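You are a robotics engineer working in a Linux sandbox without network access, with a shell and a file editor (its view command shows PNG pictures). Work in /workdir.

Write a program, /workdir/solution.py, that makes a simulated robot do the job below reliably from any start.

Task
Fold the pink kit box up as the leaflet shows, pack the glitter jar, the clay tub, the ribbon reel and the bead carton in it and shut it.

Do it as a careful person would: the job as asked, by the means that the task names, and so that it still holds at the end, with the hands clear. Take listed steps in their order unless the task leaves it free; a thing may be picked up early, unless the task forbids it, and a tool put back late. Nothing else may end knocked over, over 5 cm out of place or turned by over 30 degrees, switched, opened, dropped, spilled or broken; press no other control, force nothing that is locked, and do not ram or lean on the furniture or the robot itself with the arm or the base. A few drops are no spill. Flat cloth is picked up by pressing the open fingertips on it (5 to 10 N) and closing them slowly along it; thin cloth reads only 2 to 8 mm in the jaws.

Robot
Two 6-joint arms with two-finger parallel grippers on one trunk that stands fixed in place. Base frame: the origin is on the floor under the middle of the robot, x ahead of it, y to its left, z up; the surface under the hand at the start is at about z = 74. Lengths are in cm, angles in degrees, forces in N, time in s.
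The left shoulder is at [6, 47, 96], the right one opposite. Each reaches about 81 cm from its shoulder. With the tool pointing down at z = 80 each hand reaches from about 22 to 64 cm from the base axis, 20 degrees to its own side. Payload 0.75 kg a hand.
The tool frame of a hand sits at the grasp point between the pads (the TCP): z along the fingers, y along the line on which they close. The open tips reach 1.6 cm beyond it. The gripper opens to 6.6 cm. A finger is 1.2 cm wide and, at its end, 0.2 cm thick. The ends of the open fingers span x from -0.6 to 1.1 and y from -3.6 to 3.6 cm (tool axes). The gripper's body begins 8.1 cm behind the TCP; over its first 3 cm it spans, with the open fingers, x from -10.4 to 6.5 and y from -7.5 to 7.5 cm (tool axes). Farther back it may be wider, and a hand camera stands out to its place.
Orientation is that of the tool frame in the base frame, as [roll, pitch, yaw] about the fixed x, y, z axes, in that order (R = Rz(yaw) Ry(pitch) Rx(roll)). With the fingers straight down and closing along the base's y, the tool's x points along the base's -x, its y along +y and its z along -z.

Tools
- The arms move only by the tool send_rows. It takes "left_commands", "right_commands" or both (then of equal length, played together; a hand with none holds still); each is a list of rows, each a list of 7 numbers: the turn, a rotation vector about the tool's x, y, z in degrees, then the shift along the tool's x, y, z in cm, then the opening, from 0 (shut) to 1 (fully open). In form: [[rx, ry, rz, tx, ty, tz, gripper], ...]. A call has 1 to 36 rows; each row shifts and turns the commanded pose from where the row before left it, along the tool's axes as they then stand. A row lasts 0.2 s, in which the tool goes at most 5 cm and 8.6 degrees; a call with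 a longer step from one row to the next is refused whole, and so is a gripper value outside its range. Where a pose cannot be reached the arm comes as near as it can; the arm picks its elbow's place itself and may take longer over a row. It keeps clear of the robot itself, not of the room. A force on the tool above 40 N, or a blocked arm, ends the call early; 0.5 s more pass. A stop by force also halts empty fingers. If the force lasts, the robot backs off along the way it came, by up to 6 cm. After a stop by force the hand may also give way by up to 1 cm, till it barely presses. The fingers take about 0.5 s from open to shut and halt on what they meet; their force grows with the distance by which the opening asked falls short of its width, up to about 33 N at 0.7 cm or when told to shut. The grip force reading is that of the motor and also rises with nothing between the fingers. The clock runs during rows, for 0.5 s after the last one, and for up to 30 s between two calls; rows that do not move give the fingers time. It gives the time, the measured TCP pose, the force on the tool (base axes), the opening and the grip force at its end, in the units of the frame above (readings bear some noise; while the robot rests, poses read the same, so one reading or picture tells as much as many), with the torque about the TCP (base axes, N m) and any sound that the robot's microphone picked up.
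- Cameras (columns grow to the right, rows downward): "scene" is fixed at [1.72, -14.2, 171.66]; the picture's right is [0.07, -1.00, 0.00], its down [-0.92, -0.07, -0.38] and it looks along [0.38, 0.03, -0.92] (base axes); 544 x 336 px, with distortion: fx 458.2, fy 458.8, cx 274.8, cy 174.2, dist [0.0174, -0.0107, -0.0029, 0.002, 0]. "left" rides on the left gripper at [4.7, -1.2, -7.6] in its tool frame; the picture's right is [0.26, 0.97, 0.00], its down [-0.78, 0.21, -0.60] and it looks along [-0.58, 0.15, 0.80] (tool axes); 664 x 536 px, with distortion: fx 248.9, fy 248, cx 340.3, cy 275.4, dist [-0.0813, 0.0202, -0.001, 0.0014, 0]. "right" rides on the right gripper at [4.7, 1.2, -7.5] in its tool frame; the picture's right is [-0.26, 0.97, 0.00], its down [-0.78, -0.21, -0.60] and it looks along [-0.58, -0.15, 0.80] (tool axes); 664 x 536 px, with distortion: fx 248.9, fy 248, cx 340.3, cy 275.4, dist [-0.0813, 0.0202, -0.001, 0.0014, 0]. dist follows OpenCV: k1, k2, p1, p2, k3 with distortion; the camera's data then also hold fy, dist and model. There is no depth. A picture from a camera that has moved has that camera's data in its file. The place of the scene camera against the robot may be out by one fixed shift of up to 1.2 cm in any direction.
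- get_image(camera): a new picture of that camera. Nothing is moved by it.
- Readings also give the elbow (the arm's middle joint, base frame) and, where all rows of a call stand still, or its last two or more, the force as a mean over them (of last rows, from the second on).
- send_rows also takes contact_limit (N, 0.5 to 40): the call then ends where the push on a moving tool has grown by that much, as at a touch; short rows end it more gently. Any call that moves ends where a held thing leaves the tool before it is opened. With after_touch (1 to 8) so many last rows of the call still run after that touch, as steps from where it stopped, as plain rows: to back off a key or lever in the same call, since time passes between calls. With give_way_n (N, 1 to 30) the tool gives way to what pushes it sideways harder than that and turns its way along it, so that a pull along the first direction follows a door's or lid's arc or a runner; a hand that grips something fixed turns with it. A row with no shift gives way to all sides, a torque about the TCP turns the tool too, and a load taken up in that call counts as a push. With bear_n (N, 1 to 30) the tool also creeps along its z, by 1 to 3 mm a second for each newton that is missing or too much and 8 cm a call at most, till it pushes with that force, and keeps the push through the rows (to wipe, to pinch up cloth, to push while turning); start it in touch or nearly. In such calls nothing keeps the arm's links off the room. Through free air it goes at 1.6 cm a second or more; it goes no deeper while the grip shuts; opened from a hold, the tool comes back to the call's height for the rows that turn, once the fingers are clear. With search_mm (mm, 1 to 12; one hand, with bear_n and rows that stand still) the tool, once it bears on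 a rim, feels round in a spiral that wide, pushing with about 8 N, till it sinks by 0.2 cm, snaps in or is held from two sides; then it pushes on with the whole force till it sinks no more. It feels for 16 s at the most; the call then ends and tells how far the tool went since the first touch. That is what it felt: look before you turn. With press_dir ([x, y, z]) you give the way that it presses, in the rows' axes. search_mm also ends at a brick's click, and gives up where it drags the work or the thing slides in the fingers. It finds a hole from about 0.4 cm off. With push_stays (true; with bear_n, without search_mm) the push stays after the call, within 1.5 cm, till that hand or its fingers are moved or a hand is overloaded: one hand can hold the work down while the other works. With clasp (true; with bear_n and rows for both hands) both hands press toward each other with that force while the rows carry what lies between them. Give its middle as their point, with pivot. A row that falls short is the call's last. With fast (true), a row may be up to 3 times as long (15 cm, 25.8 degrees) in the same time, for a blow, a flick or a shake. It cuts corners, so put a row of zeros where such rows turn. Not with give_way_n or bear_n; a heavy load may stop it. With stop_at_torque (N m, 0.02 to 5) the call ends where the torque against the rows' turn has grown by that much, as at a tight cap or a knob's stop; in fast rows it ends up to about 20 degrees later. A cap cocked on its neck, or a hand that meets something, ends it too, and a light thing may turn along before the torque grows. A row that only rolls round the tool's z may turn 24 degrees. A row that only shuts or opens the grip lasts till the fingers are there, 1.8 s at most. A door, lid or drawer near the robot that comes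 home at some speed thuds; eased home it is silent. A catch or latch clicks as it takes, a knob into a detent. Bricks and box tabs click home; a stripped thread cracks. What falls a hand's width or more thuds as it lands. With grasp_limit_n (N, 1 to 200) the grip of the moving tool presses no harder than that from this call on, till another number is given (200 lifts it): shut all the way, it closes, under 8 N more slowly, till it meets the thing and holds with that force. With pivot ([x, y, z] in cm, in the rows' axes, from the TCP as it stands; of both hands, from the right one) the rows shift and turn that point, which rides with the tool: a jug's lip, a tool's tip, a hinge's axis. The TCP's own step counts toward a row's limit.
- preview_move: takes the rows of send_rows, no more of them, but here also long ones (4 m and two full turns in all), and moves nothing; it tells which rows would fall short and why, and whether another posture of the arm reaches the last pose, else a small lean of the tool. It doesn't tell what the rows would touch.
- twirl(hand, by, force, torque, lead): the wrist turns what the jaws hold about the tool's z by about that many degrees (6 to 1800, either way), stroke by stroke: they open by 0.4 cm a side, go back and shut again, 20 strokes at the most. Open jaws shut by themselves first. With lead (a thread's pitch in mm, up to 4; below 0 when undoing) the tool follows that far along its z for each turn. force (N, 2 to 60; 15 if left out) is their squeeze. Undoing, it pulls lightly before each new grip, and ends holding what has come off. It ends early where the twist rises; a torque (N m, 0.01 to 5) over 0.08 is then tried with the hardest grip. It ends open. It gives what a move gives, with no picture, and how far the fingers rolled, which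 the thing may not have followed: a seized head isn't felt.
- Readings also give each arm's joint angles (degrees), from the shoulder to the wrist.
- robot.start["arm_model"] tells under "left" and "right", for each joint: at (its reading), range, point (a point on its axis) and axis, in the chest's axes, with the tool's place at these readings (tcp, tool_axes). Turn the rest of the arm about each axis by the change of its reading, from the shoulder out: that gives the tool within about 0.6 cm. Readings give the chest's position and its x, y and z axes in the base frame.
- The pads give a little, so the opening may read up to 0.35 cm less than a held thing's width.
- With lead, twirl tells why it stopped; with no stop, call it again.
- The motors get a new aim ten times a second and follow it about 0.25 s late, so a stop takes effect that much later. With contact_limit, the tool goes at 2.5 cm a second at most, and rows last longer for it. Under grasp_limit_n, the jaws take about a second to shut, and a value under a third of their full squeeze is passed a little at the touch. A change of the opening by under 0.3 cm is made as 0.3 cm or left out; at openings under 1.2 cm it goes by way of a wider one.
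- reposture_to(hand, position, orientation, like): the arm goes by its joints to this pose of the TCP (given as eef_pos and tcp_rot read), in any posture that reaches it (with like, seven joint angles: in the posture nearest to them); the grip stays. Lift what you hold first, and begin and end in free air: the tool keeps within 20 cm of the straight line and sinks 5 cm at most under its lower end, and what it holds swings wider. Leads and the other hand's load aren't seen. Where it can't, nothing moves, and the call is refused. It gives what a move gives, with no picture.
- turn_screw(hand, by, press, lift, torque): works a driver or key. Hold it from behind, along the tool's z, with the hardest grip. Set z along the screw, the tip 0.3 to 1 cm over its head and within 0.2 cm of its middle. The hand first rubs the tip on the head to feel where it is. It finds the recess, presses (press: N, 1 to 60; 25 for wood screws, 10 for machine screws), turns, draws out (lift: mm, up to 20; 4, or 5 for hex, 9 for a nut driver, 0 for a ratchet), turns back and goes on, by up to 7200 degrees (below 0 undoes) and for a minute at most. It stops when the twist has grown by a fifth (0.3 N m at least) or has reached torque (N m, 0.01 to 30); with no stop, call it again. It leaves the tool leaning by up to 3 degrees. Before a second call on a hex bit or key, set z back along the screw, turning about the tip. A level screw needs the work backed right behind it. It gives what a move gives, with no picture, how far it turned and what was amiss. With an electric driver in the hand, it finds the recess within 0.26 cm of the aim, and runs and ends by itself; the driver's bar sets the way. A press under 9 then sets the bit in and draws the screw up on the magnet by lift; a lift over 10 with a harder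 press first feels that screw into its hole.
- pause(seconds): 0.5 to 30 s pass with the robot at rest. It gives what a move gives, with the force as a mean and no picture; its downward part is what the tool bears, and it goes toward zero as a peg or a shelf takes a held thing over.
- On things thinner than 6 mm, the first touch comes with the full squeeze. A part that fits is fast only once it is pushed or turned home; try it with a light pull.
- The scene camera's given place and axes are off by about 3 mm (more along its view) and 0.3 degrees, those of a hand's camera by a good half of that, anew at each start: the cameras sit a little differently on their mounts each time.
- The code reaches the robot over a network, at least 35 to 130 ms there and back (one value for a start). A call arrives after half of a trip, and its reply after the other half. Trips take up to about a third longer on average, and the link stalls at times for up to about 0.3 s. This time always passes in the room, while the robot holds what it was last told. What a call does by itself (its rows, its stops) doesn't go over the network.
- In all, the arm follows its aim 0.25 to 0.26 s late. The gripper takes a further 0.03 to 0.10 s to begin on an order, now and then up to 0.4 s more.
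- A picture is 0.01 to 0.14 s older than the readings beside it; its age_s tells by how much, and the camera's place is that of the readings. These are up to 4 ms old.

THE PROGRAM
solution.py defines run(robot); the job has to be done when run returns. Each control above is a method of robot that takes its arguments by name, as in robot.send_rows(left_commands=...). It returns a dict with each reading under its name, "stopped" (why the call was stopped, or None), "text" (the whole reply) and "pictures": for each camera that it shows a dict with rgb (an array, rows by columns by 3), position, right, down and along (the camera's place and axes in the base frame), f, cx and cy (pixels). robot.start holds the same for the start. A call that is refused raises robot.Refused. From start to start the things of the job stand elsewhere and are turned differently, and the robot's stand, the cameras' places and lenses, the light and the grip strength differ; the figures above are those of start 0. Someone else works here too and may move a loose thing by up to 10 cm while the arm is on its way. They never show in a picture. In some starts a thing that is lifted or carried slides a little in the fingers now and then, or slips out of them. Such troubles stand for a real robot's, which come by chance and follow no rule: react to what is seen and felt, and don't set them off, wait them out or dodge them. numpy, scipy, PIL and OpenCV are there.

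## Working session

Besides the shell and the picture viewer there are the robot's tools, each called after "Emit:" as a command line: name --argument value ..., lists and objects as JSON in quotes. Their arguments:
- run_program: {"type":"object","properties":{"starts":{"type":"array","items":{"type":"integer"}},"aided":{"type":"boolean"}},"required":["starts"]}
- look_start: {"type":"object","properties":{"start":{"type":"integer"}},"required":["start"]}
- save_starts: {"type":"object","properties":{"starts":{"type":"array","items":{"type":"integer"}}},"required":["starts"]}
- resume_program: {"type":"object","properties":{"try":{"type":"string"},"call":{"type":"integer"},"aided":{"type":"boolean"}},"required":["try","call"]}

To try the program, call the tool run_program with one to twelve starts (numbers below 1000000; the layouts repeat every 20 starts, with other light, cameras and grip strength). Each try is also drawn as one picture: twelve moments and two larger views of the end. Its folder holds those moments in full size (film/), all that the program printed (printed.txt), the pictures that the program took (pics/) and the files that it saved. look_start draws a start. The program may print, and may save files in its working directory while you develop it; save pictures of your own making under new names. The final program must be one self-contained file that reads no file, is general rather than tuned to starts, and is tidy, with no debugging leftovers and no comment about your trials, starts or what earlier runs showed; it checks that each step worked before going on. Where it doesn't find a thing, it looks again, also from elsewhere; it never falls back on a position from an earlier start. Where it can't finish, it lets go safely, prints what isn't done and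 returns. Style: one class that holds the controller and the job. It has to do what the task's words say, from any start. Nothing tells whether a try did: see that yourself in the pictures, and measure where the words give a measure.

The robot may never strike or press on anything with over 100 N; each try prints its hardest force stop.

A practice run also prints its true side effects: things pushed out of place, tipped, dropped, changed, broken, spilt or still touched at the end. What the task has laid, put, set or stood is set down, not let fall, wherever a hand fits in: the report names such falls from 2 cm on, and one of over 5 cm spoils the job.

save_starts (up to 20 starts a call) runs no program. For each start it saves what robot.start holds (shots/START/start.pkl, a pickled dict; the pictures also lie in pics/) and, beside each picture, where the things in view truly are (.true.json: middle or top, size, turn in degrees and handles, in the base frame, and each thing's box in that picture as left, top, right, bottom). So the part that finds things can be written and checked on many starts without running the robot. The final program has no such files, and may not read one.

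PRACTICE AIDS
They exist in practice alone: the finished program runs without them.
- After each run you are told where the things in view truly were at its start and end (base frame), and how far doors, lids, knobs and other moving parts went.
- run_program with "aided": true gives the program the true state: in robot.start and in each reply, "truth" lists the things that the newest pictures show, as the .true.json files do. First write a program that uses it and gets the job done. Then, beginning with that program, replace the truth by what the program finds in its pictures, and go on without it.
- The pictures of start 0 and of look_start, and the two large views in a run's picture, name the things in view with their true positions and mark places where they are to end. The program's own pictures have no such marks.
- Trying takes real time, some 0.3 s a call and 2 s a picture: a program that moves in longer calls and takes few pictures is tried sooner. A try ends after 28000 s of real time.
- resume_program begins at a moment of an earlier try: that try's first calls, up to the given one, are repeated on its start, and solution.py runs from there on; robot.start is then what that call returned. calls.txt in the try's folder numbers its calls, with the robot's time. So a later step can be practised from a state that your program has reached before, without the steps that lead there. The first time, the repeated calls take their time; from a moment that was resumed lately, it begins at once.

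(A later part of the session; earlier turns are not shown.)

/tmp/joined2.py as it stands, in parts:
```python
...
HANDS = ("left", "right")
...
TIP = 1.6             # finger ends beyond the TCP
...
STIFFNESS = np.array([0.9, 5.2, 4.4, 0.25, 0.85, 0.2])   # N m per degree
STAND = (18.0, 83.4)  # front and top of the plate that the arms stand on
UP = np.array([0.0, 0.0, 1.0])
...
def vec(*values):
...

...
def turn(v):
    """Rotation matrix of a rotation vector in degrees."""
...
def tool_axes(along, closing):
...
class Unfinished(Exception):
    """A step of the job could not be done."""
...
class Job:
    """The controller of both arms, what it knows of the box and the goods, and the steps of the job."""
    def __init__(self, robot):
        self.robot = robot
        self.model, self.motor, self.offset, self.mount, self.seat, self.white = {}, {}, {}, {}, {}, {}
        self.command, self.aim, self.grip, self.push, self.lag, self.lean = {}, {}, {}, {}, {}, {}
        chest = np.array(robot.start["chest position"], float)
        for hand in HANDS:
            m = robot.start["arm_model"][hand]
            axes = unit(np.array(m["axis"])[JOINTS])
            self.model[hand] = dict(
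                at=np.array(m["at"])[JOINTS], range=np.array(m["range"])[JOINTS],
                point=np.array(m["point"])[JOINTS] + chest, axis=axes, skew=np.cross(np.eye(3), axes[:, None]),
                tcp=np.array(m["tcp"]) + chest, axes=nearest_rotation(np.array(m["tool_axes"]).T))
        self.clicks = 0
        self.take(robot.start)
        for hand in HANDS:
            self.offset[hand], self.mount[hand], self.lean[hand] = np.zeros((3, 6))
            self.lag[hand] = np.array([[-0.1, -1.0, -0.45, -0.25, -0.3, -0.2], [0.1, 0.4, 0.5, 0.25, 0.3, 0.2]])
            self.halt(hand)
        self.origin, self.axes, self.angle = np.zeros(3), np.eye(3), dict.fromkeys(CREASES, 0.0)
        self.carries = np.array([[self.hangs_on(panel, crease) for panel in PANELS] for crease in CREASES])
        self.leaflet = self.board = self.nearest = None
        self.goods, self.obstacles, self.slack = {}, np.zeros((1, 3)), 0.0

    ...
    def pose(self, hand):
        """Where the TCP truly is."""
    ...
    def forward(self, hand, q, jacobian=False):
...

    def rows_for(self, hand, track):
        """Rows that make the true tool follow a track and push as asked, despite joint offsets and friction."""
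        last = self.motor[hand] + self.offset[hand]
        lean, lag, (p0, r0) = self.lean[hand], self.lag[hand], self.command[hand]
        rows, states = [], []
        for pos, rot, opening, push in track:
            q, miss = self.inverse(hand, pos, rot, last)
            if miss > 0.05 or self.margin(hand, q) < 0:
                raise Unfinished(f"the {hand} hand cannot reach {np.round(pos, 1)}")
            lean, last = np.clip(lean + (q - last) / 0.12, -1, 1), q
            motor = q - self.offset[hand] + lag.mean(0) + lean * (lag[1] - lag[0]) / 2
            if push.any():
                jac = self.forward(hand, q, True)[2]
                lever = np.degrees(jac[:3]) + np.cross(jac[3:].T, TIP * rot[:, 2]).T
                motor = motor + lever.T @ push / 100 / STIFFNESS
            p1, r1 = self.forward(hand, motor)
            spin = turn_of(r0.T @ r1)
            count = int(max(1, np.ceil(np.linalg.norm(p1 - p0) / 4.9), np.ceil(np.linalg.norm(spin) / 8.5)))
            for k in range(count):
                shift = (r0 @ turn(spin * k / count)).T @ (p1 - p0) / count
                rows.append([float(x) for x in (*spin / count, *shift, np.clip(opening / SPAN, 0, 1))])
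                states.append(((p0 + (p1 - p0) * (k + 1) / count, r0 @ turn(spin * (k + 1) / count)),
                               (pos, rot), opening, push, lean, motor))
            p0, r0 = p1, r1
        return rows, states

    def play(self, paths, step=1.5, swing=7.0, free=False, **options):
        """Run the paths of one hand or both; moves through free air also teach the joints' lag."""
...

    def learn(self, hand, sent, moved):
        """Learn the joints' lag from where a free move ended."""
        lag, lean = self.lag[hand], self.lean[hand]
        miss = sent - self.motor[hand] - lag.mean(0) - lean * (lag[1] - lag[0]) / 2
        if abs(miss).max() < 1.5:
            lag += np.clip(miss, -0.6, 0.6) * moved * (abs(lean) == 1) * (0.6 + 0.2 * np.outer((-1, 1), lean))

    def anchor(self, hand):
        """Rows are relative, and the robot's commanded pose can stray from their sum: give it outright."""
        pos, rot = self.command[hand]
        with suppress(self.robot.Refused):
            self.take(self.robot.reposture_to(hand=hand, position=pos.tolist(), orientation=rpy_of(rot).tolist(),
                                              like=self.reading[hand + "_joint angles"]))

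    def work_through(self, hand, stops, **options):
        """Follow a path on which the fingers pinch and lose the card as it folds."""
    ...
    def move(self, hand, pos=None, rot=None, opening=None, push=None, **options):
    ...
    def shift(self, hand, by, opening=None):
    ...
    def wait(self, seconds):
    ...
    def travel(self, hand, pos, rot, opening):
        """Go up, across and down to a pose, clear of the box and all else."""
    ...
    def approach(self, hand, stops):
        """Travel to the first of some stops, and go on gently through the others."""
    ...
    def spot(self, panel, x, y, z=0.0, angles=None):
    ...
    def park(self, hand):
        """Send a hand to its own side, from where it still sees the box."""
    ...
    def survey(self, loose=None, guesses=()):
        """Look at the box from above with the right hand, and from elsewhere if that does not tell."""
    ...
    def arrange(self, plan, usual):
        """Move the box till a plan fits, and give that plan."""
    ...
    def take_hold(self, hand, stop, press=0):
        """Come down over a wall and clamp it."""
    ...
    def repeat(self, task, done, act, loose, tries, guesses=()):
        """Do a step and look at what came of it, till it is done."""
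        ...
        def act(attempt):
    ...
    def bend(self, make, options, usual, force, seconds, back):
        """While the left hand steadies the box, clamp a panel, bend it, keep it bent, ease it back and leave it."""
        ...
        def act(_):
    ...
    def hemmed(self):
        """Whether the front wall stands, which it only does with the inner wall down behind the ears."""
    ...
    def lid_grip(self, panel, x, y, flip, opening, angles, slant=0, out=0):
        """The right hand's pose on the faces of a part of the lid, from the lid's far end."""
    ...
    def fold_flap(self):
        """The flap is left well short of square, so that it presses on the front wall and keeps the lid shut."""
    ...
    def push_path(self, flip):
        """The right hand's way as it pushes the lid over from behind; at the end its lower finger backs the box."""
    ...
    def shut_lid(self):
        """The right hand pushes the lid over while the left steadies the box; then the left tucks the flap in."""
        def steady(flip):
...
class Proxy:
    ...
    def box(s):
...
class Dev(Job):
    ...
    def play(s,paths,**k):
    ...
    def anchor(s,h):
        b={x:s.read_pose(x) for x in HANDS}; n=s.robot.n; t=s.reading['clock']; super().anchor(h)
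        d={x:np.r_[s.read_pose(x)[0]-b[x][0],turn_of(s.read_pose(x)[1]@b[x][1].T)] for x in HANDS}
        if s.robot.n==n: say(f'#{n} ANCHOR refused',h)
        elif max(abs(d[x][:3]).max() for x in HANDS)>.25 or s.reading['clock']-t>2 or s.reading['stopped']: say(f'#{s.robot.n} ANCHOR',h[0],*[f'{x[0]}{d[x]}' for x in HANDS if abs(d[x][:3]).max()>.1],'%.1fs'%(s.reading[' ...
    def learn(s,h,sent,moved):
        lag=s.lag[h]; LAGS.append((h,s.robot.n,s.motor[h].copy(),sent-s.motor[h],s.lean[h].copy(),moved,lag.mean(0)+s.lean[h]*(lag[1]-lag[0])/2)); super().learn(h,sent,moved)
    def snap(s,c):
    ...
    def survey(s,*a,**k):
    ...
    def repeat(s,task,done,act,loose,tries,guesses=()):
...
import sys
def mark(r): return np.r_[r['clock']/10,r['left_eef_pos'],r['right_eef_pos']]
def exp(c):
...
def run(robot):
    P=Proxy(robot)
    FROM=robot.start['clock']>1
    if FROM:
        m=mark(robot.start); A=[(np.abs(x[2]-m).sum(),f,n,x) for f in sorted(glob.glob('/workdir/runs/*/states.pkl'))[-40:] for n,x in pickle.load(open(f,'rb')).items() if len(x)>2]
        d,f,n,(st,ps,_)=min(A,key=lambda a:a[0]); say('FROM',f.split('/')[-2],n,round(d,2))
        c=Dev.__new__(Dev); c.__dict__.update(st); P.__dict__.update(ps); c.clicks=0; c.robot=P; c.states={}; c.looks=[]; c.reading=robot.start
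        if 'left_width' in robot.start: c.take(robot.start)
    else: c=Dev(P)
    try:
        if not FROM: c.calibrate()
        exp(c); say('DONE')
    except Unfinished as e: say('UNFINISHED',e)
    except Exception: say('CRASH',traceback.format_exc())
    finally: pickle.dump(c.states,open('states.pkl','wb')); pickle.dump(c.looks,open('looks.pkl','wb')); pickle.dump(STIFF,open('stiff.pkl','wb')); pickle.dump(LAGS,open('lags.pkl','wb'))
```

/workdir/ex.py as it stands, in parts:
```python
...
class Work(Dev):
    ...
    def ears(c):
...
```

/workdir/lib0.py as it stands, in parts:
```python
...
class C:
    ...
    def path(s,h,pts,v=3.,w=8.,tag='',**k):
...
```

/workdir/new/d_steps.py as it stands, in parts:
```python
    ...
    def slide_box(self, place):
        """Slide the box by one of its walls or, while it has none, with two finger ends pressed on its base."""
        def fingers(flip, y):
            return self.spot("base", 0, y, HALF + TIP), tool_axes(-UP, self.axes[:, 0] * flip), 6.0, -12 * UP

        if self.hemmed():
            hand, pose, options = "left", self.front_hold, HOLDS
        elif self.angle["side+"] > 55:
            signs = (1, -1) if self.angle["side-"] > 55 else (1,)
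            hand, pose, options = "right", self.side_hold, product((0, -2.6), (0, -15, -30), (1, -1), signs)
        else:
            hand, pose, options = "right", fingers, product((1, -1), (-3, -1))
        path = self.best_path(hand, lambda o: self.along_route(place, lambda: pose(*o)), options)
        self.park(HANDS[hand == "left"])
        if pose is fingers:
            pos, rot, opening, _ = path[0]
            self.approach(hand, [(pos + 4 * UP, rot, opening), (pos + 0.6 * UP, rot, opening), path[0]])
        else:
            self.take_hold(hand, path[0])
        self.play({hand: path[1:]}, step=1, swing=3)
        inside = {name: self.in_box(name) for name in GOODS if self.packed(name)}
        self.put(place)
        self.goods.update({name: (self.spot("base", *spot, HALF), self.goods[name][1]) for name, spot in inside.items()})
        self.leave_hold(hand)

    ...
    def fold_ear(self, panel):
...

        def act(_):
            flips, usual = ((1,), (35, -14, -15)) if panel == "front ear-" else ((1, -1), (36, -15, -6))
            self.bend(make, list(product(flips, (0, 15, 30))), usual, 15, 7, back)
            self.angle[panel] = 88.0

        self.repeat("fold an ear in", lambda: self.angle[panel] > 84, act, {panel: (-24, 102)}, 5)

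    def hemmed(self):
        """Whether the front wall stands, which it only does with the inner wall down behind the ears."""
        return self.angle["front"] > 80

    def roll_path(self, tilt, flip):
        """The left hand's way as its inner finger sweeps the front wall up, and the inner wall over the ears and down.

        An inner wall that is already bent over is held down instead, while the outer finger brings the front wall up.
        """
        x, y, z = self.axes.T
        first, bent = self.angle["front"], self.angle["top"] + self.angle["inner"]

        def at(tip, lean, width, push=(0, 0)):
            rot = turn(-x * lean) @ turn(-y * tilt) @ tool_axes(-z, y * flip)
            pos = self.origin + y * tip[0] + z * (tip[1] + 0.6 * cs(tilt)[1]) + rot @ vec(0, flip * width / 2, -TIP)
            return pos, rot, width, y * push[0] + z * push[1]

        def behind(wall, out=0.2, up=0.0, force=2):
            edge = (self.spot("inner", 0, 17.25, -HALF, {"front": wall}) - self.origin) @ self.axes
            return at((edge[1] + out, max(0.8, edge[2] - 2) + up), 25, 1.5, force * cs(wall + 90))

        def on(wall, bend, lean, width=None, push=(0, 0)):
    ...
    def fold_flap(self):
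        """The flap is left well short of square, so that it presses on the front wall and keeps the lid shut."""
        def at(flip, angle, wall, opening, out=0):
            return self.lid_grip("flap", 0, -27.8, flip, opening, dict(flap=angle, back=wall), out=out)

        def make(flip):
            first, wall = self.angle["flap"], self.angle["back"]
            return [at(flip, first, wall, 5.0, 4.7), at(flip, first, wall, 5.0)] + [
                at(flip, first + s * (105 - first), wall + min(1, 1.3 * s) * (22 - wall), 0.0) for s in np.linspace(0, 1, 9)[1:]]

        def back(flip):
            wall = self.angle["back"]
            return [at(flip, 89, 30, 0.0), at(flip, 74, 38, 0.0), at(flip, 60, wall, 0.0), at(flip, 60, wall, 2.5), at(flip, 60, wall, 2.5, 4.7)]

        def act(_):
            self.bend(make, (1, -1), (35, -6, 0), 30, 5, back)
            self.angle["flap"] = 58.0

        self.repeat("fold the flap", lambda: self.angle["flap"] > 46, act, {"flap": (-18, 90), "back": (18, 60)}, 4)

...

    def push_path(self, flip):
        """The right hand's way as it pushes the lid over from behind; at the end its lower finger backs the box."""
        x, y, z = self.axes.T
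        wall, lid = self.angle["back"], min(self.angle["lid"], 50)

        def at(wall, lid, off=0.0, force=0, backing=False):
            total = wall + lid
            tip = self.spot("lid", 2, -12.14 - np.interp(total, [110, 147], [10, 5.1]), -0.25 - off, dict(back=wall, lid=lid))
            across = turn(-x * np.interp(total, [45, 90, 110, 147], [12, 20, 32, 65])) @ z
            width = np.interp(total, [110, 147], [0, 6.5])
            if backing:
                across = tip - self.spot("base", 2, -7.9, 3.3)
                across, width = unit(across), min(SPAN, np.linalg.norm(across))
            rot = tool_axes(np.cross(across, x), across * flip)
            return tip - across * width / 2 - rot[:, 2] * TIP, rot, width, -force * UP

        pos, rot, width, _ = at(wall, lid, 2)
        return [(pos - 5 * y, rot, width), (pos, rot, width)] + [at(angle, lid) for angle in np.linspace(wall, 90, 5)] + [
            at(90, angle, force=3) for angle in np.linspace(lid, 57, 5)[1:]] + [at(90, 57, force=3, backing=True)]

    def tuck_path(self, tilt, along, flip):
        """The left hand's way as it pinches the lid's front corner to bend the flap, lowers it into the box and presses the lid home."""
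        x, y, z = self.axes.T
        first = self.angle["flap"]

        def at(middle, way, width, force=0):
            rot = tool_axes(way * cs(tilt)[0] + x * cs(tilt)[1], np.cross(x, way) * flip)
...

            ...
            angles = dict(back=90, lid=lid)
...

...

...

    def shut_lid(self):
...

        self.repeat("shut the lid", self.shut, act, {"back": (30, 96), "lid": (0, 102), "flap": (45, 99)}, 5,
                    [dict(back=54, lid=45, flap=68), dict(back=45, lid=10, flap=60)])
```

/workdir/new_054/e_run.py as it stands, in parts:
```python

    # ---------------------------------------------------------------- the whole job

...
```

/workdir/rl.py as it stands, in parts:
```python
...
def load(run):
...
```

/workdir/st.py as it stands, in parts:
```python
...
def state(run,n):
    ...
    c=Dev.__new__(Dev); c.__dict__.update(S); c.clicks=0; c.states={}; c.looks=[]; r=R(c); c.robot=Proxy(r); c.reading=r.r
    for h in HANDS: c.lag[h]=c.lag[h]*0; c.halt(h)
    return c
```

```bash
cd /workdir; for s in 8 11 12; do ./lg 056_start$s 'act|work_through' | tail -19 | grep -v -E "^#[0-9]+ act l.* w 0.0 " | head -13| sed -E 's/ +/ /g; s/\[ /[/g; s/ (reel|tub|carton|jar)=[^ ]*//g' | cut -c1-140; echo; done
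```

```text
#512 act r [34.4 -34.3 92.9] e [0.14 -0.11 -0.15] [0.2 -0.1 0.5] F [0 0 -4] w 4.0 0.1 | B-=88 LID=0 FL=1
#763 act r [37.7 -16.1 89.2] e [0.53 0.12 -0.01] [0.3 -0.1 -0.3] F [0 -1 -3] w 0.0 18.5 | LID=5
#764 act r [37.1 -14.3 80.2] e [-0.04 -0.4 -0.54] [-0.8 -0.2 0.7] F [0 1 4] w 6.21 0.6 | BW=91 B-=90 LID=56 B+=90
#769 act l [33.1 -2.9 91. ] e [0. -0.01 -0.34] [0.2 0.1 0.2] F [4 -5 0] w 5.38 0.0 | 
#770 act l [33.1 -2.5 86.5] e [-0.08 0.06 0.12] [-0.1 0.3 -0.1] F [-5 10 0] w 4.8 0.4 | LID=58 FL=61
#771 act l [32.8 -2.7 84.8] e [-0.29 0.12 -0.86] [1.1 0.8 0. ] F [5 -8 -1] w 3.87 0.6 | LID=68 FL=65 box=(34.7,-7.8,2.0)
#772 act l [32.8 -2.6 83.8] e [-0.3 0.29 -0.95] [1.3 0.8 -0.1] F [3 -6 0] w 3.58 1.4 | BW=86 B-=89 LID=75 FL=74 B+=89 box=(34.8,-8.0,2.0) j
#773 act l [32.9 -2.5 83. ] e [-0.27 0.46 -1.11] [1.4 0.9 -0.1] F [3 -3 0] w 3.14 1.4 | BW=85 LID=78 FL=90 box=(34.8,-8.1,2.0)
#774 act l [32.9 -2.4 82.5] e [-0.22 0.44 -1.03] [1.3 0.9 0.1] F [3 -2 -1] w 2.82 1.5 | BW=86 LID=80 FL=97 box=(34.9,-8.2,2.0)
#775 act l [32.9 -2.1 81.6] e [-0.24 0.36 -0.91] [1. 0.7 0. ] F [2 -2 -2] w 2.78 1.4 | LID=83 box=(34.9,-8.3,2.0)
#776 act l [33. -2. 81.4] e [-0.09 0.21 -0.28] [0.6 0.4 -0.1] F [0 2 2] w 2.78 1.0 | LID=84 box=(35.0,-8.4,2.0) cart
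#777 act l [33. -1.7 80.8] e [-0.12 0.1 0.03] [0. -0.2 -0.1] F [0 2 2] w 2.78 0.8 | LID=86 FL=93
#778 act l [33. -0.3 81.9] e [-0.09 0. 0.18] [-0.3 0.1 0.3] F [-4 6 0] w 4.96 0.0 | W-=89 FL=91 box=(34.8,-6.9,1.0)

#525 act r [34.1 -34.4 93. ] e [-0.05 -0.02 -0.01] [-0.1 0.1 -0. ] F [0 1 -4] w 3.96 0.1 | LID=0 FL=1
#776 act r [37. -16.1 88.8] e [-0.15 -0.16 -0.44] [-0.3 0.9 -0.3] F [0 -1 -3] w 0.0 25.7 | LID=6 box=(35.6,-6.8,1.0)
#777 act r [37. -13.9 80.6] e [-0.11 -0.24 -0.11] [-1. -0.4 0.6] F [1 -1 3] w 6.2 0.6 | BW=91 B-=90 LID=55 B+=90
#782 act l [33.1 -2.5 91.3] e [0.09 0.09 -0.02] [0.4 -0.1 0.1] F [-5 8 -2] w 5.31 0.1 | 
#783 act l [33.2 -2.3 86.5] e [0.16 0.07 0.13] [-0. -0.4 0.4] F [-5 9 0] w 4.7 0.1 | LID=58 FL=62
#784 act l [33.1 -2.3 84.7] e [0.08 0.29 -0.93] [1.2 0.2 0.5] F [6 -9 0] w 3.84 1.0 | LID=68 FL=65 box=(35.6,-7.4,1.0)
#785 act l [33.1 -2.3 83.9] e [0.12 0.46 -0.92] [1.6 0.2 0.4] F [5 -6 -1] w 3.57 1.0 | BW=87 B-=89 LID=75 FL=79 B+=89 box=(35.7,-7.4,2.0)
#786 act l [33.2 -2.2 83. ] e [0.18 0.56 -1.07] [1.4 0.4 0.2] F [2 -2 -1] w 3.07 1.9 | BW=86 LID=79 FL=96 box=(35.8,-7.5,2.0)
#787 act l [33.2 -2. 82.5] e [0.2 0.64 -1.1 ] [1.7 0.5 0.1] F [3 -2 -2] w 2.81 2.0 | LID=81 FL=102 box=(35.8,-7.6,2.0)
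#788 act l [33.2 -1.8 81.7] e [0.2 0.48 -0.86] [1.3 0.8 -0.1] F [2 1 -1] w 2.81 1.6 | LID=84 FL=103 W+=88 box=(35.8,-7.7,2.0)
#789 act l [33.2 -1.7 81.2] e [0.19 0.38 -0.48] [0.8 0.2 0. ] F [1 3 1] w 2.8 0.8 | LID=85 tu
#790 act l [33.2 -1.5 80.8] e [0.2 0.2 -0.01] [0.2 0. -0.1] F [-1 4 5] w 2.79 0.2 | FW=90 LID=87 FL=100 box=(35.8,-7.8,2.0)
#791 act l [33. -0.1 81.7] e [0.01 -0.02 -0.02] [0.1 -0.1 0.3] F [-4 6 1] w 4.96 0.1 | FW=89 LID=86 FL=90 box=(35.6,-6.6,3.0)

#511 act r [34.9 -33.9 92.8] e [-0.25 -0.02 -0.24] [-0.2 0.3 -0.2] F [0 1 -2] w 4.05 0.1 | B+=87 LID=0 FL=1
#774 act r [37.5 -15.5 88.5] e [0.01 -0.24 -0.73] [-0.3 1.2 -0.3] F [0 0 -3] w 0.0 16.7 | BW=87 LID=6
#775 act r [37. -13.6 80.2] e [-0.11 -0.53 -0.49] [-1. -0.4 0.7] F [0 0 3] w 6.22 0.8 | BW=91 B+=90 B-=90 LID=58
#780 act l [31.6 -2.6 91. ] e [-0.08 -0.02 -0.32] [0.3 0.2 -0.1] F [-2 3 -3] w 5.41 0.1 | 
#781 act l [31.6 -2.4 86.4] e [-0.05 -0.05 0.01] [-0.1 0.1 -0. ] F [-5 8 0] w 4.79 0.1 | LID=59
#782 act l [31.7 -2.4 84.7] e [0.02 0.22 -0.89] [1. 0.5 0. ] F [5 -9 -1] w 3.88 0.7 | BW=89 LID=69 FL=63 box=(34.1,-7.2,7.0)
#783 act l [31.8 -2.4 83.8] e [0.06 0.3 -0.94] [1.2 0.5 0.2] F [3 -6 0] w 3.6 0.7 | BW=86 B+=89 B-=89 LID=76 FL=75 box=(34.2,-7.4,8.0)
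#784 act l [31.8 -2.3 83.1] e [0.09 0.46 -0.94] [1.2 0.7 0.2] F [2 -3 -1] w 3.09 1.3 | BW=85 LID=78 FL=92 box=(34.3,-7.5,8.0)
#785 act l [31.8 -2.1 82.6] e [0.13 0.52 -0.96] [1.5 0.7 -0.1] F [2 -2 -2] w 2.86 2.1 | BW=86 LID=80 FL=98 box=(34.3,-7.6,8.0)
#786 act l [31.8 -1.8 81.6] e [0.11 0.46 -0.89] [1. 0.6 -0.3] F [2 -1 -2] w 2.82 0.5 | LID=84 box=(34.3,-7.7,8.0)
#787 act l [31.8 -1.8 81.3] e [0.18 0.26 -0.34] [0.3 0.3 0.1] F [-1 2 2] w 2.82 1.5 | LID=85 FL=101
#788 act l [31.7 -1.5 80.9] e [0.17 0.13 0.09] [0. -0.1 0.1] F [0 4 4] w 2.82 0.5 | LID=86 FL=98 box=(34.3,-7.8,8.0)
#789 act l [31.5 -0.2 81.8] e [0.11 -0.07 0.04] [-0.4 0.2 0.2] F [-3 5 1] w 4.96 0.0 | FL=91 box=(33.7,-6.5,8.0) car
```

```bash
cd /workdir; python3 - <<'EOF'
import pickle,numpy as np
np.set_printoptions(precision=2,suppress=True,linewidth=200)
S=pickle.load(open('runs/056_start11/stiff.pkl','rb')); last=None
for h,dq,tau,push,q,n in S:
    if h=='left' and 779<=n<=792:
        print(n,'q',q,'dq',dq,'tau',tau[:3]); 
St=pickle.load(open('runs/056_start11/states.pkl','rb')); k=max(x for x in St if x<779); print(St[k][0]['lag']['left'])
L=pickle.load(open('runs/056_start11/lags.pkl','rb'))
D=[l for l in L if l[0]=='left']
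for s in(-1,1):
    x=np.array([(l[2][2],l[3][2]) for l in D if l[4][2]==s]); x=x[np.argsort(x[:,0])]; print(s,' '.join('%.0f:%.1f'%tuple(v) for v in x))
EOF
```

```text
779 q [ 43.19  26.22 108.22  65.36  29.44 -99.36] dq [-0.   -1.87 -0.15 -0.78  0.43  0.7 ] tau [-0.39  0.74 -1.13]
781 q [59.09 41.02 55.29  6.28 75.38 57.97] dq [ 0.09 -0.3  -1.06 -0.4   0.3   0.21] tau [-0.    0.82  2.36]
782 q [59.16 41.11 55.1   6.12 75.99 57.81] dq [ 0.11 -0.77 -0.31 -0.02 -0.17  0.02] tau [0.28 1.22 2.46]
783 q [60.61 50.06 47.26  1.45 82.47 60.38] dq [ 0.12 -0.07 -1.24 -0.05  0.41 -0.18] tau [-0.22  0.56  2.22]
784 q [59.51 46.33 58.03  4.87 70.62 58.53] dq [-0.01 -2.19  0.05  0.29 -0.25 -0.41] tau [-0.35 -1.13 -2.73]
785 q [57.75 40.95 70.92 11.08 55.14 53.3 ] dq [ 0.02 -2.1   0.01  0.73 -0.56 -0.6 ] tau [-0.77 -0.07 -1.77]
786 q [55.74 37.63 81.24 21.41 41.35 43.26] dq [ 0.22 -2.1  -0.27  0.61 -0.22 -0.28] tau [-0.74  0.48 -0.38]
787 q [54.17 36.16 87.65 33.45 33.22 31.01] dq [ 0.35 -2.14 -0.11  1.   -0.56 -0.5 ] tau [-0.85  0.72 -0.45]
788 q [52.82 36.08 92.17 47.95 28.29 16.07] dq [ 0.44 -1.91  0.28  1.07 -0.93 -0.68] tau [-0.89  0.81  0.49]
789 q [52.01 36.06 95.85 63.1  25.17  0.42] dq [ 0.28 -0.66 -0.14  0.84 -0.15 -0.48] tau [-0.98 -0.38  0.24]
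790 q [ 51.14  36.36  98.39  76.53  24.87 -13.65] dq [ 0.26 -0.25 -0.08  0.56 -0.25 -0.25] tau [-0.83 -1.8   0.02]
791 q [56.5  38.74 79.77 12.69 47.83 50.07] dq [-0.   -0.34 -1.   -0.15  0.27 -0.27] tau [0.05 0.1  1.78]
792 q [59.21 48.67 63.13  2.13 67.51 58.88] dq [ 0.2   0.08 -0.65 -0.06  0.21 -0.09] tau [ 0.37 -1.86  0.92]
[[-0.09 -1.24 -1.06 -0.26 -0.17 -0.62]
 [ 0.06 -0.42  0.13  0.31  0.06  0.05]]
-1 48:-0.6 55:-1.1 70:-0.9 71:-0.9 73:-1.1 73:-1.2 86:-0.8 87:-1.1 87:-1.1 87:-1.1 87:-1.2 92:-1.0 98:-1.0
1 40:-1.2 41:-0.4 41:-0.8 43:0.1 43:-1.0 51:-1.6 52:-0.4 53:-0.7 53:-0.3 54:-1.3 54:-0.4 61:-1.0 62:-0.4 63:0.0 63:-1.1 65:-0.7 65:-1.0 65:-0.1 65:-0.3 67:-0.5 74:0.1 75:-0.0 86:-0.3 86:-0.6 91:-0.2 94:-0.0 97:0.2 97:0.1 97:-0.3 98:-0.1 99:-0.2 104:0.1 105:-0.2 117:0.1 117:-0.1 117:-0.1 118:0.0 119:0.1 119:0.1 120:0.0 120:-0.1 120:-0.1 121:-0.0 121:-0.0 121:0.0 121:-0.1 122:-0.1 127:0.1 127:-0.0 127:0.2 128:-0.0 129:0.1 129:0.2 129:-0.2 129:0.1 129:-0.1 129:-0.1 129:-0.0 130:-0.2 130:-0.3 131:0.3 131:0.0
```

```bash
cd /workdir; cat > sub.py <<'EOF'
def sub(f,a,b):
    f=dict(a='a_head',b='b_core',c='c_see',d='d_steps',e='e_run',z='z_dev').get(f,f); f=f if '.' in f else f'/workdir/new/{f}.py'
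    s=open(f).read(); assert s.count(a)==1,(f,a,s.count(a)); open(f,'w').write(s.replace(a,b))
def cut(f,a,z,b):
    f=dict(a='a_head',b='b_core',c='c_see',d='d_steps',e='e_run',z='z_dev').get(f,f); f=f if '.' in f else f'/workdir/new/{f}.py'
    s=open(f).read(); assert s.count(a)==1,(f,a,s.count(a)); i=s.index(a); j=s.index(z,i); open(f,'w').write(s[:i]+b+s[j:])
EOF
python3 - <<'EOF'
from sub import *
sub('a','STAND = (','''LAG = np.array([[0, 0.25, -0.3, 0, 0, 0], [0.14, 0.66, 0.42, 0.14, 0.2, 0.2], [0, 1.4, 0.3, 1.4, 1.2, 0]]).T   # see causes
STAND = (''')
sub('b','''self.lag, self.lean = {}, {}, {}, {}, {}, {}''','''self.lean, self.lag, self.doubt = {}, {}, {}, {}, {}, {}, {}''')
sub('b','''            self.lag[hand] = np.array([[-0.1, -1.0, -0.45, -0.25, -0.3, -0.2], [0.1, 0.4, 0.5, 0.25, 0.3, 0.2]])
''','''            self.lag[hand], self.doubt[hand] = LAG.copy(), np.tile(np.diag([0.4, 0.15, 0.6]) ** 2, (6, 1, 1))
''')
sub('b','''        lean, lag, (p0, r0) = self.lean[hand], self.lag[hand], self.command[hand]''','''        lean, (p0, r0) = self.lean[hand], self.command[hand]''')
sub('b','''lag.mean(0) + lean * (lag[1] - lag[0]) / 2
            if push''','''(self.causes(hand, q, lean) * self.lag[hand]).sum(1)
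            if push''')
sub('b','''    def rows_for(self''','''    def causes(self, hand, q, lean):
        """What each joint's lag behind its command goes with: a constant, the way it last turned, and the lever of the arm's weight."""
        return np.c_[np.ones(6), lean, self.forward(hand, q, True)[2][2]]

    def rows_for(self''')
cut('b','    def learn(','    def anchor','''    def learn(self, hand, sent, moved):
        """Learn the joints' lag, by recursive least squares, from where a free move ended."""
        causes = self.causes(hand, self.motor[hand], self.lean[hand])
        miss = sent - self.motor[hand] - (causes * self.lag[hand]).sum(1)
        spread = np.einsum("jab,jb->ja", self.doubt[hand], causes)
        gain = spread * (moved * (abs(miss).max() < 1.5) / ((causes * spread).sum(1) + 0.3 ** 2))[:, None]
        self.lag[hand] += gain * miss[:, None]
        self.doubt[hand] -= gain[:, :, None] * spread[:, None]

''')
sub('z','lag.mean(0)+s.lean[h]*(lag[1]-lag[0])/2','(s.causes(h,s.motor[h],s.lean[h])*lag).sum(1)')
sub('z',"""        if 'left_width' in robot.start""","""        relag(c,f)
        if 'left_width' in robot.start""")
sub('z','def mark(r)','''def relag(c,f):
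    if hasattr(c,'doubt'): return
    c.doubt={}; f=f.replace('states','lags'); keep=dict(c.motor),dict(c.lean)
    for h in HANDS: c.lag[h],c.doubt[h]=LAG.copy(),np.tile(np.diag([0.4,0.15,0.6])**2,(6,1,1))
    for h,n,q,m,lean,moved,_ in pickle.load(open(f,'rb')) if os.path.exists(f) else []: c.motor[h],c.lean[h]=q,lean; Job.learn(c,h,q+m,moved)
    c.motor,c.lean=keep
def mark(r)''')
sub('z',"or s.reading['clock']-t>2 or","or")
sub('/workdir/st.py',"    for h in HANDS: c.lag[h]=","    relag(c,f'/workdir/runs/{run}/states.pkl')\n    for h in HANDS: c.lag[h]=")
EOF
cat > t27.py <<'EOF'
from st import *
for run in sys.argv[1:]:
  L=pickle.load(open(f'/workdir/runs/{run}/lags.pkl','rb')); c=state(run,min(pickle.load(open(f'/workdir/runs/{run}/states.pkl','rb'))))
  for h in HANDS:
    c.lag[h],c.doubt[h]=LAG.copy(),np.tile(np.diag([0.4,0.15,0.6])**2,(6,1,1)); E=[]
    for hh,n,q,m,lean,moved,_ in L:
        if hh!=h: continue
        c.motor[h],c.lean[h]=q,lean; e=m-(c.causes(h,q,lean)*c.lag[h]).sum(1); E.append(c.forward(h,q,True)[2]@e); Job.learn(c,h,q+m,moved)
    E=np.array(E)[8:]; print(run,h,np.sqrt((E**2).mean(0)),abs(E).max(0)[:3],*c.lag[h].T[:,1:3])
EOF
python3 t27.py 056_start11 056_start12 056_start8; grep -n "lag" dry.py
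```

```text
056_start11 left [0.11 0.12 0.19 0.25 0.21 0.17] [0.3  0.36 0.55] [ 0.23 -0.6 ] [0.72 0.38] [1.29 0.02]
056_start11 right [0.07 0.07 0.12 0.15 0.22 0.18] [0.25 0.21 0.47] [ 0.23 -0.13] [0.61 0.45] [1.46 0.82]
056_start12 left [0.13 0.14 0.2  0.23 0.21 0.16] [0.29 0.42 0.47] [ 0.11 -0.52] [0.64 0.38] [1.13 0.1 ]
056_start12 right [0.11 0.1  0.13 0.18 0.24 0.17] [0.41 0.25 0.45] [ 0.41 -0.18] [0.66 0.37] [1.72 0.59]
056_start8 left [0.13 0.13 0.21 0.26 0.21 0.17] [0.33 0.31 0.66] [ 0.38 -0.66] [0.67 0.4 ] [1.45 0.02]
056_start8 right [0.1  0.09 0.13 0.15 0.21 0.16] [0.34 0.27 0.33] [ 0.21 -0.22] [0.65 0.52] [1.42 0.69]
37:        for h in G['HANDS']: s.lag[h]*=0
```

```bash
cd /workdir; python3 - <<'EOF'
from sub import *
cut('d','    def push_path(','    def tuck_path','''    def push_path(self, flip):
        """The right hand's way as it pushes the lid over from behind: up to it, the wall up, the lid over, and backing the box.

        A lid that is creased already is pushed at its crease, or it would dip its wings into the back ears.
        """
        x, y, z = self.axes.T
        wall, lid = self.angle["back"], min(self.angle["lid"], 57)

        def at(wall, lid, along, tilt, width=0.0, force=0, off=0.0):
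            tip, across = self.spot("lid", 2, -12.14 - along, -0.25 - off, dict(back=wall, lid=lid)), turn(-x * tilt) @ z
            rot = tool_axes(np.cross(across, x), across * flip)
            return tip - across * width / 2 - rot[:, 2] * TIP, rot, width, -force * UP

        def raising(angle, off=0.0):
            return at(angle, lid, np.interp(lid, [20, 45], [10, 0.3]), np.interp(angle + lid, [45, 90, 110], [12, 20, 32]), off=off)

        pos, rot, width, _ = raising(wall, 2)
        folding = [at(90, angle, *(np.interp(angle, [20, 57], ends) for ends in ([10, 5.1], [32, 65], [0, 6.5])), 3)
                   for angle in np.linspace(lid, 57, 5)[1:] if lid < 45]
        return [(pos - 5 * y, rot, width), (pos, rot, width), *map(raising, np.linspace(wall, 90, 5)), *folding, at(90, 57, 5.1, 46.4, 6.1, 3)]

''')
cut('d','''        def act(_):
            push, pin, tuck''','    # ---------------------------------------------------------------- the whole job' if 0 else '''        self.repeat("shut the lid"''','''        def act(_):
            self.fold_flap()
            push, pin, tuck = self.arrange(plan, (34, -7, 6))
            y = self.axes[:, 1]
            self.park("right")
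            self.approach("left", pin)
            self.approach("right", push[:2])
            self.play({"right": push[2:7]})
            self.play({"right": push[7:]}, step=1)
            self.angle.update(back=90.0, lid=57.0)
            self.shift("left", 0.8 * UP + y)
            self.shift("left", 3 * UP + 4 * y)
            self.travel("left", *tuck[0][:3])
            self.move("left", grasp_limit_n=25)
            self.work_through("left", tuck[1:3], step=0.7)
            self.move("right", push=4 * y - 3 * UP)
            self.work_through("left", tuck[3:-2], step=0.7)
            if self.pose("left")[0][2] > tuck[-3][0][2] + 1.0:
                raise Unfinished("the flap came down on the front wall")
            self.move("right", push=-3 * UP)
            self.work_through("left", tuck[-2:], step=0.7)
            self.wait(8)
            self.shift("left", 6 * UP + 3 * y)
            self.shift("right", 2 * UP - y)
            self.shift("right", 6 * UP)
            self.angle.update(back=88.0, lid=93.0, flap=85.0)

''')
sub('d','''"flap": (45, 99)}, 5,
                    [dict(back=54, lid=45, flap=68), dict(back=45, lid=10, flap=60)])''','''"flap": (0, 99)}, 5,
                    [dict(back=52, lid=55, flap=62), dict(back=45, lid=10, flap=60), dict(back=52, lid=57, flap=10)])''')
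cut('d','''        def at(flip, angle, wall, opening, out=0):''','''        def act(_):
            self.bend(make, (1, -1), (35, -6, 0)''','''        def at(flip, angle, wall, lid, opening, out=0):
            return self.lid_grip("flap", 0, -27.8, flip, opening, dict(flap=angle, back=wall, lid=lid), out=out)

        def states():
            first = vec(self.angle["flap"], self.angle["back"], self.angle["lid"])
            return first, vec(105, 22, min(first[2], 25)), vec(60, min(first[1], 42), min(first[2], 35))

        def make(flip):
            first, bent, _ = states()
            return [at(flip, *first, 5.0, 4.7), at(flip, *first, 5.0)] + [
                at(flip, *first + (bent - first) * np.minimum(s * vec(1, 1.3, 1.3), 1), 0.0) for s in np.linspace(0, 1, 9)[1:]]

        def back(flip):
            _, bent, last = states()
            return [at(flip, *bent + s * (last - bent), 0.0) for s in (0.35, 0.7, 1)] + [at(flip, *last, 2.5), at(flip, *last, 2.5, 4.7)]

''')
sub('d','''{"flap": (-18, 90), "back": (18, 60)}, 4)''','''{"flap": (-18, 90), "back": (18, 60), "lid": (-6, 60)}, 4)''')
EOF
./lg 056 'LOOK.*(FL=|BW=)' | cut -c1-150; for s in 8 11 12; do ./lg 056_start$s LOOK | tail -3 | cut -c1-60; done; for s in 10 13 14; do ./lg 054_start$s LOOK | tail -2 | cut -c1-60; done
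```

```text
== 056_start11
#534 LOOK  509 0.86 [35.3 -8.3 -2.2] err [-0.5  0.1 -0.2] WT=88/80 IW=92/99? BW=42/44 LID=2/0 t=1038 cpu 1
#575 LOOK  498 0.86 [ 33.1 -13.7  -6.4] err [-0.6  0.  -0.4] WT=88/80 IW=92/99? BW=40/42 FL=-2/-0 W+=89/89 t=1115 cpu 2
#615 LOOK  475 0.81 [34.8 -7.  22.7] err [-0.6 -0.1 -0.3] WT=88/80 IW=92/99? BW=36/38 FL=2/1 W-=90/90 t=1186 cpu 2
#656 LOOK  493 0.74 [35.1 -7.   0.6] err [-0.4 -0.3 -0.4] WT=88/81 IW=92/98? BW=35/37 FL=60/60 t=1250 cpu 2
#802 LOOK  378 0.77 [34.9 -6.5  2.9] err [-0.6 -0.1 -0.1] WT=88/81 IW=92/98 BW=84/87 LID=101/95 FL=60/84 t=1470 cpu 8
== 056_start12
#520 LOOK  465 0.78 [35.8 -8.  -1.5] err [0.3 0.1 0.5] WT=88/82 IW=92/97? BW=41/42 LID=2/-0 t=982 cpu 1
#545 LOOK  468 0.79 [36.  -7.6 -2.6] err [0.3 0.1 0.4] WT=88/82 IW=92/97? BW=39/41 FL=-0/1 W+=89/88 t=1034 cpu 2
#585 LOOK  417 0.76 [35.4 -6.7 23.7] err [0.3 0.  0.7] WT=88/82 BW=38/39 FL=-2/1 W-=90/90 t=1104 cpu 4
#609 LOOK  405 0.73 [35.3 -6.6 23.2] err [ 0.3 -0.   0.2] WT=88/83 BW=36/37 FL=58/60 t=1147 cpu 2
#800 LOOK  331 0.75 [33.8 -6.3  7.5] err [ 0.3 -0.1  0.5] WT=88/83 BW=82/87 LID=102/95 FL=58/84 t=1431 cpu 7
== 056_start8
#521 LOOK  457 0.77 [34.7 -8.4 -0.5] err [ 0.1  0.1 -0.5] WT=88/80 IW=92/99? BW=41/43 LID=2/0 t=984 cpu 1
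#561 LOOK  379 0.71 [ 38.2  -5.3 -22.8] err [0.1 0.3 0.2] WT=88/80 IW=92/99 BW=40/41 FL=-1/-5 W+=88/88 t=1054 cpu 2
#601 LOOK  482 0.84 [35.6 -6.2 23.2] err [0.1 0.2 0.2] WT=88/80 IW=92/99? BW=34/36 FL=-5/-4 W-=90/90 t=1125 cpu 2
#641 LOOK  493 0.74 [35.1 -7.   0.5] err [ 0.3 -0.1 -0.5] WT=88/80 IW=92/98? BW=35/36 FL=58/60 t=1190 cpu 2
#789 LOOK  323 0.71 [34.8 -6.6  1.7] err [ 0.2  0.1 -0.3] WT=88/80 IW=92/98 BW=84/87 LID=92/95 FL=60/84 t=1413 cpu 8
#725 LOOK  504 0.78 [35.1 -7.1  0.4] err [ 0.4 -0.1 -0.6] WT
#752 LOOK  481 0.74 [35.2 -7.1  0.3] err [ 0.5 -0.1 -0.7] WT
#789 LOOK  323 0.71 [34.8 -6.6  1.7] err [ 0.2  0.1 -0.3] WT
#738 LOOK  473 0.72 [35.1 -7.   0.7] err [-0.4 -0.2 -0.3] WT
#765 LOOK  462 0.71 [35.1 -6.9  0.8] err [-0.4 -0.1 -0.2] WT
#802 LOOK  378 0.77 [34.9 -6.5  2.9] err [-0.6 -0.1 -0.1] WT
#747 LOOK  416 0.75 [35.2 -6.5 23.3] err [0.2 0.1 0.3] WT=88
#764 LOOK  453 0.74 [34.3 -6.6  7.7] err [0.3 0.1 0.7] WT=88
#800 LOOK  331 0.75 [33.8 -6.3  7.5] err [ 0.3 -0.1  0.5] WT
#656 LOOK  491 0.81 [ 38.2 -16.3 -18.6] err [-0.  -0.1  0.4]
#686 LOOK  344 0.76 [ 38.  -16.1 -17.1] err [ 0.1 -0.2 -0.1]
#678 LOOK  452 0.74 [35.6 -7.2  0.9] err [ 0.1 -0.2 -1.1] WT
#712 LOOK  272 0.69 [34.9 -5.7  0.9] err [ 0.  -0.  -0.1] WT
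#600 LOOK  454 0.75 [33.2 -7.7 -3.5] err [-0.1  0.2  0.5] WT
#630 LOOK  281 0.59 [33.  -7.5 -3.1] err [ 0.  -0.1 -0.1] WT
```

```bash
cd /workdir; cat > e.py <<'EOF'

def exp(c):
    c.survey({"back": (30, 96), "lid": (0, 102), "flap": (0, 99)},[dict(back=52, lid=55, flap=62), dict(back=45, lid=10, flap=60), dict(back=52, lid=57, flap=10)]) if c.angle['flap']>95 else 0
    c.shut_lid()
EOF
./mk e.py; cat > t24.py <<'EOF'
from st import *
c=state('056_start8',752); c.shut_lid(); print('ok')
c=state('054_start12',660); c.angle.update(back=52,lid=57,flap=5); 
try: c.shut_lid()
except Unfinished as e: print(e)
c=state('054_start12',660); c.angle.update(back=52,lid=57,flap=62); c.shut_lid()
EOF
timeout 500 python3 t24.py
```

```text
ok
PLACE bend None clear 3.1 l:(0,0,1) goods 4.7 r:1 all 0.1 1s
TROUBLE Unfinished('the left hand has no free way to [32.5  0.4 82.4]')
PLACE bend None clear 3.1 l:(0,0,1) goods 4.7 r:1 all 0.1 1s
```

```bash
cd /workdir; python3 - <<'EOF'
from sub import *
sub('d','''        if self.hemmed():
            self.take_hold("left", steady[0], 12)
        else:
            self.park("right")
            self.approach("left", steady)''','''        self.park("right")
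        if self.hemmed():
            self.take_hold("left", steady[0], 12)
        else:
            self.approach("left", steady)''')
EOF
./mk e.py; timeout 500 python3 t24.py
```

```text
ok
PLACE bend None clear 3.1 l:(0,0,1) goods 4.7 r:1 all 0.1 1s
```

Emit:
resume_program --try "056_start8" --call 752 --aided true

```text
start 8: the program ran to its end; ended at 1415 s after 38 calls; force stops 0; side effects: none; picture: runs/057_start8/film.png
truly, at the start (base frame, cm): pink kit box middle [37.3, -12.8, 74.1], turned -169.0 degrees; glitter jar middle [40.3, 19.1, 76.5], turned -96.0 degrees; pink kit box inside top [37.3, -12.9, 74.3], turned -169.0 degrees; clay tub middle [39.4, 11.1, 76.4], turned -96.0 degrees; ribbon reel middle [30.4, 20.1, 75.9], turned -96.0 degrees; bead carton middle [29.5, 12.2, 76.0], turned -96.0 degrees; pink kit box front wall middle [35.5, -3.0, 74.1], turned to -0.0 degrees (shut 90.0, open 0.0); pink kit box wall top middle [35.0, -0.4, 74.1], turned to -0.0 degrees (shut 90.0, open 0.0); pink kit box inner wall middle [34.6, 2.1, 74.1], turned to 0.0 degrees (shut 90.0, open 0.0); pink kit box right front ear middle [24.7, -4.7, 74.1], turned to -0.0 degrees (shut 90.0, open 0.0); pink kit box right side middle [26.6, -14.7, 74.1], turned to 0.0 degrees (shut 90.0, open 0.0); pink kit box left front ear middle [46.2, -0.8, 74.1], turned to -0.0 degrees (shut 90.0, open 0.0); pink kit box left side middle [48.0, -10.8, 74.1], turned to 0.0 degrees (shut 90.0, open 0.0); kit goods board middle [34.9, 15.6, 74.4], turned -96.0 degrees; pink kit box back wall middle [39.1, -22.5, 74.1], turned to -0.0 degrees (shut 90.0, open 0.0); pink kit box right back ear middle [28.4, -24.4, 74.1], turned to 0.0 degrees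 (shut 90.0, open 0.0)
truly, at the end (base frame, cm): pink kit box middle [34.7, -6.7, 74.1], turned -178.0 degrees; pink kit box inside top [34.7, -6.9, 74.3], turned -178.0 degrees; pink kit box lid middle [34.7, -7.4, 78.6], turned to 93.1 degrees (shut 90.0, open 0.0); pink kit box wall top middle [34.4, 0.6, 78.7], turned to 80.5 degrees (shut 90.0, open 0.0); pink kit box left lid wing middle [43.0, -6.8, 76.9], turned to 88.1 degrees (shut 90.0, open 0.0); pink kit box left side middle [43.4, -6.4, 76.4], turned to 89.5 degrees (shut 90.0, open 0.0); pink kit box back wall middle [35.0, -14.5, 76.4], turned to 87.2 degrees (shut 90.0, open 0.0); pink kit box lid flap middle [34.4, -0.2, 76.8], turned to 86.4 degrees (shut 90.0, open 0.0); pink kit box inner wall middle [34.4, 0.3, 76.5], turned to 98.5 degrees (shut 90.0, open 0.0); pink kit box front wall middle [34.4, 1.0, 76.4], turned to 89.4 degrees (shut 90.0, open 0.0); pink kit box right lid wing middle [26.5, -7.5, 76.9], turned to 89.4 degrees (shut 90.0, open 0.0); pink kit box right back ear middle [28.9, -14.3, 76.4], turned to 89.3 degrees (shut 90.0, open 0.0); pink kit box right side middle [26.0, -7.1, 76.4], turned to 89.5 degrees (shut 90.0, open 0.0); kit goods board middle [34.9, 15.6, 74.4], turned -96.0 degrees; leaflet middle [67.0, -11.7, 87.3], turned -101.0 degrees
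truly, parts that move: pink kit box front wall turns from 90 (shut) to 0 (open) degrees: -0 at the start, -2.8 to 91.1 on the way, 89.4 at the end; pink kit box wall top turns from 90 (shut) to 0 (open) degrees: -0 at the start, -0.1 to 97.4 on the way, 80.5 at the end; pink kit box inner wall turns from 90 (shut) to 0 (open) degrees: 0 at the start, 0 to 109.3 on the way, 98.5 at the end; pink kit box right front ear turns from 90 (shut) to 0 (open) degrees: -0 at the start, -22 to 149.4 on the way, 89.6 at the end; pink kit box right side turns from 90 (shut) to 0 (open) degrees: 0 at the start, 0 to 143.9 on the way, 89.5 at the end; pink kit box left front ear turns from 90 (shut) to 0 (open) degrees: -0 at the start, -21.6 to 149 on the way, 89.6 at the end; pink kit box left side turns from 90 (shut) to 0 (open) degrees: 0 at the start, 0 to 143.8 on the way, 89.5 at the end; pink kit box back wall turns from 90 (shut) to 0 (open) degrees: -0 at the start, -1.2 to 90.6 on the way, 87.2 at the end
```

Emit:
resume_program --try "054_start12" --call 660 --aided true

```text
start 12: the program ran to its end; ended at 1600 s after 150 calls; force stops 1, the hardest at 44 N; side effects: none; picture: runs/058_start12/film.png
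truly, at the start (base frame, cm): pink kit box middle [32.2, -11.7, 74.1], turned 150.0 degrees; glitter jar middle [39.4, 19.9, 76.5], turned -97.0 degrees; pink kit box inside top [32.1, -11.9, 74.3], turned 150.0 degrees; clay tub middle [38.5, 11.9, 76.4], turned -97.0 degrees; ribbon reel middle [29.5, 21.0, 75.9], turned -97.0 degrees; bead carton middle [28.6, 13.1, 76.0], turned -97.0 degrees; pink kit box front wall middle [37.2, -3.1, 74.1], turned to -0.0 degrees (shut 90.0, open 0.0); pink kit box left side middle [41.7, -17.2, 74.1], turned to 0.0 degrees (shut 90.0, open 0.0); pink kit box wall top middle [38.5, -0.9, 74.1], turned to -0.0 degrees (shut 90.0, open 0.0); pink kit box right side middle [22.8, -6.2, 74.1], turned to 0.0 degrees (shut 90.0, open 0.0); pink kit box back wall middle [27.2, -20.3, 74.1], turned to -0.0 degrees (shut 90.0, open 0.0); pink kit box inner wall middle [39.8, 1.3, 74.1], turned to 0.0 degrees (shut 90.0, open 0.0); pink kit box left front ear middle [46.8, -8.4, 74.1], turned to -0.0 degrees (shut 90.0, open 0.0); pink kit box right front ear middle [27.9, 2.6, 74.1], turned to -0.0 degrees (shut 90.0, open 0.0); pink kit box left back ear middle [36.7, -25.7, 74.1], turned to 0.0 degrees (shut 90.0, open 0.0); pink kit box right back ear middle [17.8, -14.7, 74.1], turned to 0.0 degrees (shut 90.0, open 0.0)
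truly, at the end (base frame, cm): pink kit box middle [34.5, -5.8, 74.1], turned -171.0 degrees; glitter jar middle [38.1, -7.8, 76.0], turned -79.0 degrees; pink kit box inside top [34.6, -6.0, 74.3], turned -171.0 degrees; clay tub middle [37.6, -2.6, 75.9], turned -138.0 degrees; ribbon reel middle [31.8, -9.0, 75.3], turned -167.0 degrees; bead carton middle [30.8, -4.2, 75.4], turned -80.0 degrees; pink kit box lid flap middle [36.1, -16.1, 92.0], turned to 60.2 degrees (shut 90.0, open 0.0); pink kit box lid middle [36.3, -17.3, 83.9], turned to 53.0 degrees (shut 90.0, open 0.0); pink kit box left lid wing middle [44.3, -14.4, 84.2], turned to 84.8 degrees (shut 90.0, open 0.0); pink kit box right lid wing middle [27.8, -16.9, 84.2], turned to 84.9 degrees (shut 90.0, open 0.0); pink kit box left back ear middle [41.7, -12.2, 76.4], turned to 87.6 degrees (shut 90.0, open 0.0); pink kit box back wall middle [36.0, -15.3, 75.4], turned to 34.9 degrees (shut 90.0, open 0.0); pink kit box right back ear middle [29.6, -14.1, 76.4], turned to 86.9 degrees (shut 90.0, open 0.0); kit goods board middle [34.0, 16.5, 74.4], turned -97.0 degrees; pink kit box left side middle [43.1, -4.5, 76.4], turned to 88.8 degrees (shut 90.0, open 0.0); pink kit box wall top middle [33.4, 1.4, 78.7], turned to 81.0 degrees (shut 90.0, open 0.0)
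truly, parts that move: pink kit box front wall turns from 90 (shut) to 0 (open) degrees: -0 at the start, -0 to 90.5 on the way, 89.4 at the end; pink kit box left side turns from 90 (shut) to 0 (open) degrees: 0 at the start, 0 to 89.2 on the way, 88.8 at the end; pink kit box wall top turns from 90 (shut) to 0 (open) degrees: -0 at the start, -0 to 81.4 on the way, 81 at the end; pink kit box right side turns from 90 (shut) to 0 (open) degrees: 0 at the start, 0 to 89.3 on the way, 89.1 at the end; pink kit box back wall turns from 90 (shut) to 0 (open) degrees: -0 at the start, -0 to 90.6 on the way, 34.9 at the end; pink kit box inner wall turns from 90 (shut) to 0 (open) degrees: 0 at the start, 0 to 99.5 on the way, 97.9 at the end; pink kit box left front ear turns from 90 (shut) to 0 (open) degrees: -0 at the start, -0 to -0 on the way, -0 at the end; pink kit box right front ear turns from 90 (shut) to 0 (open) degrees: -0 at the start, -0 to -0 on the way, -0 at the end
```

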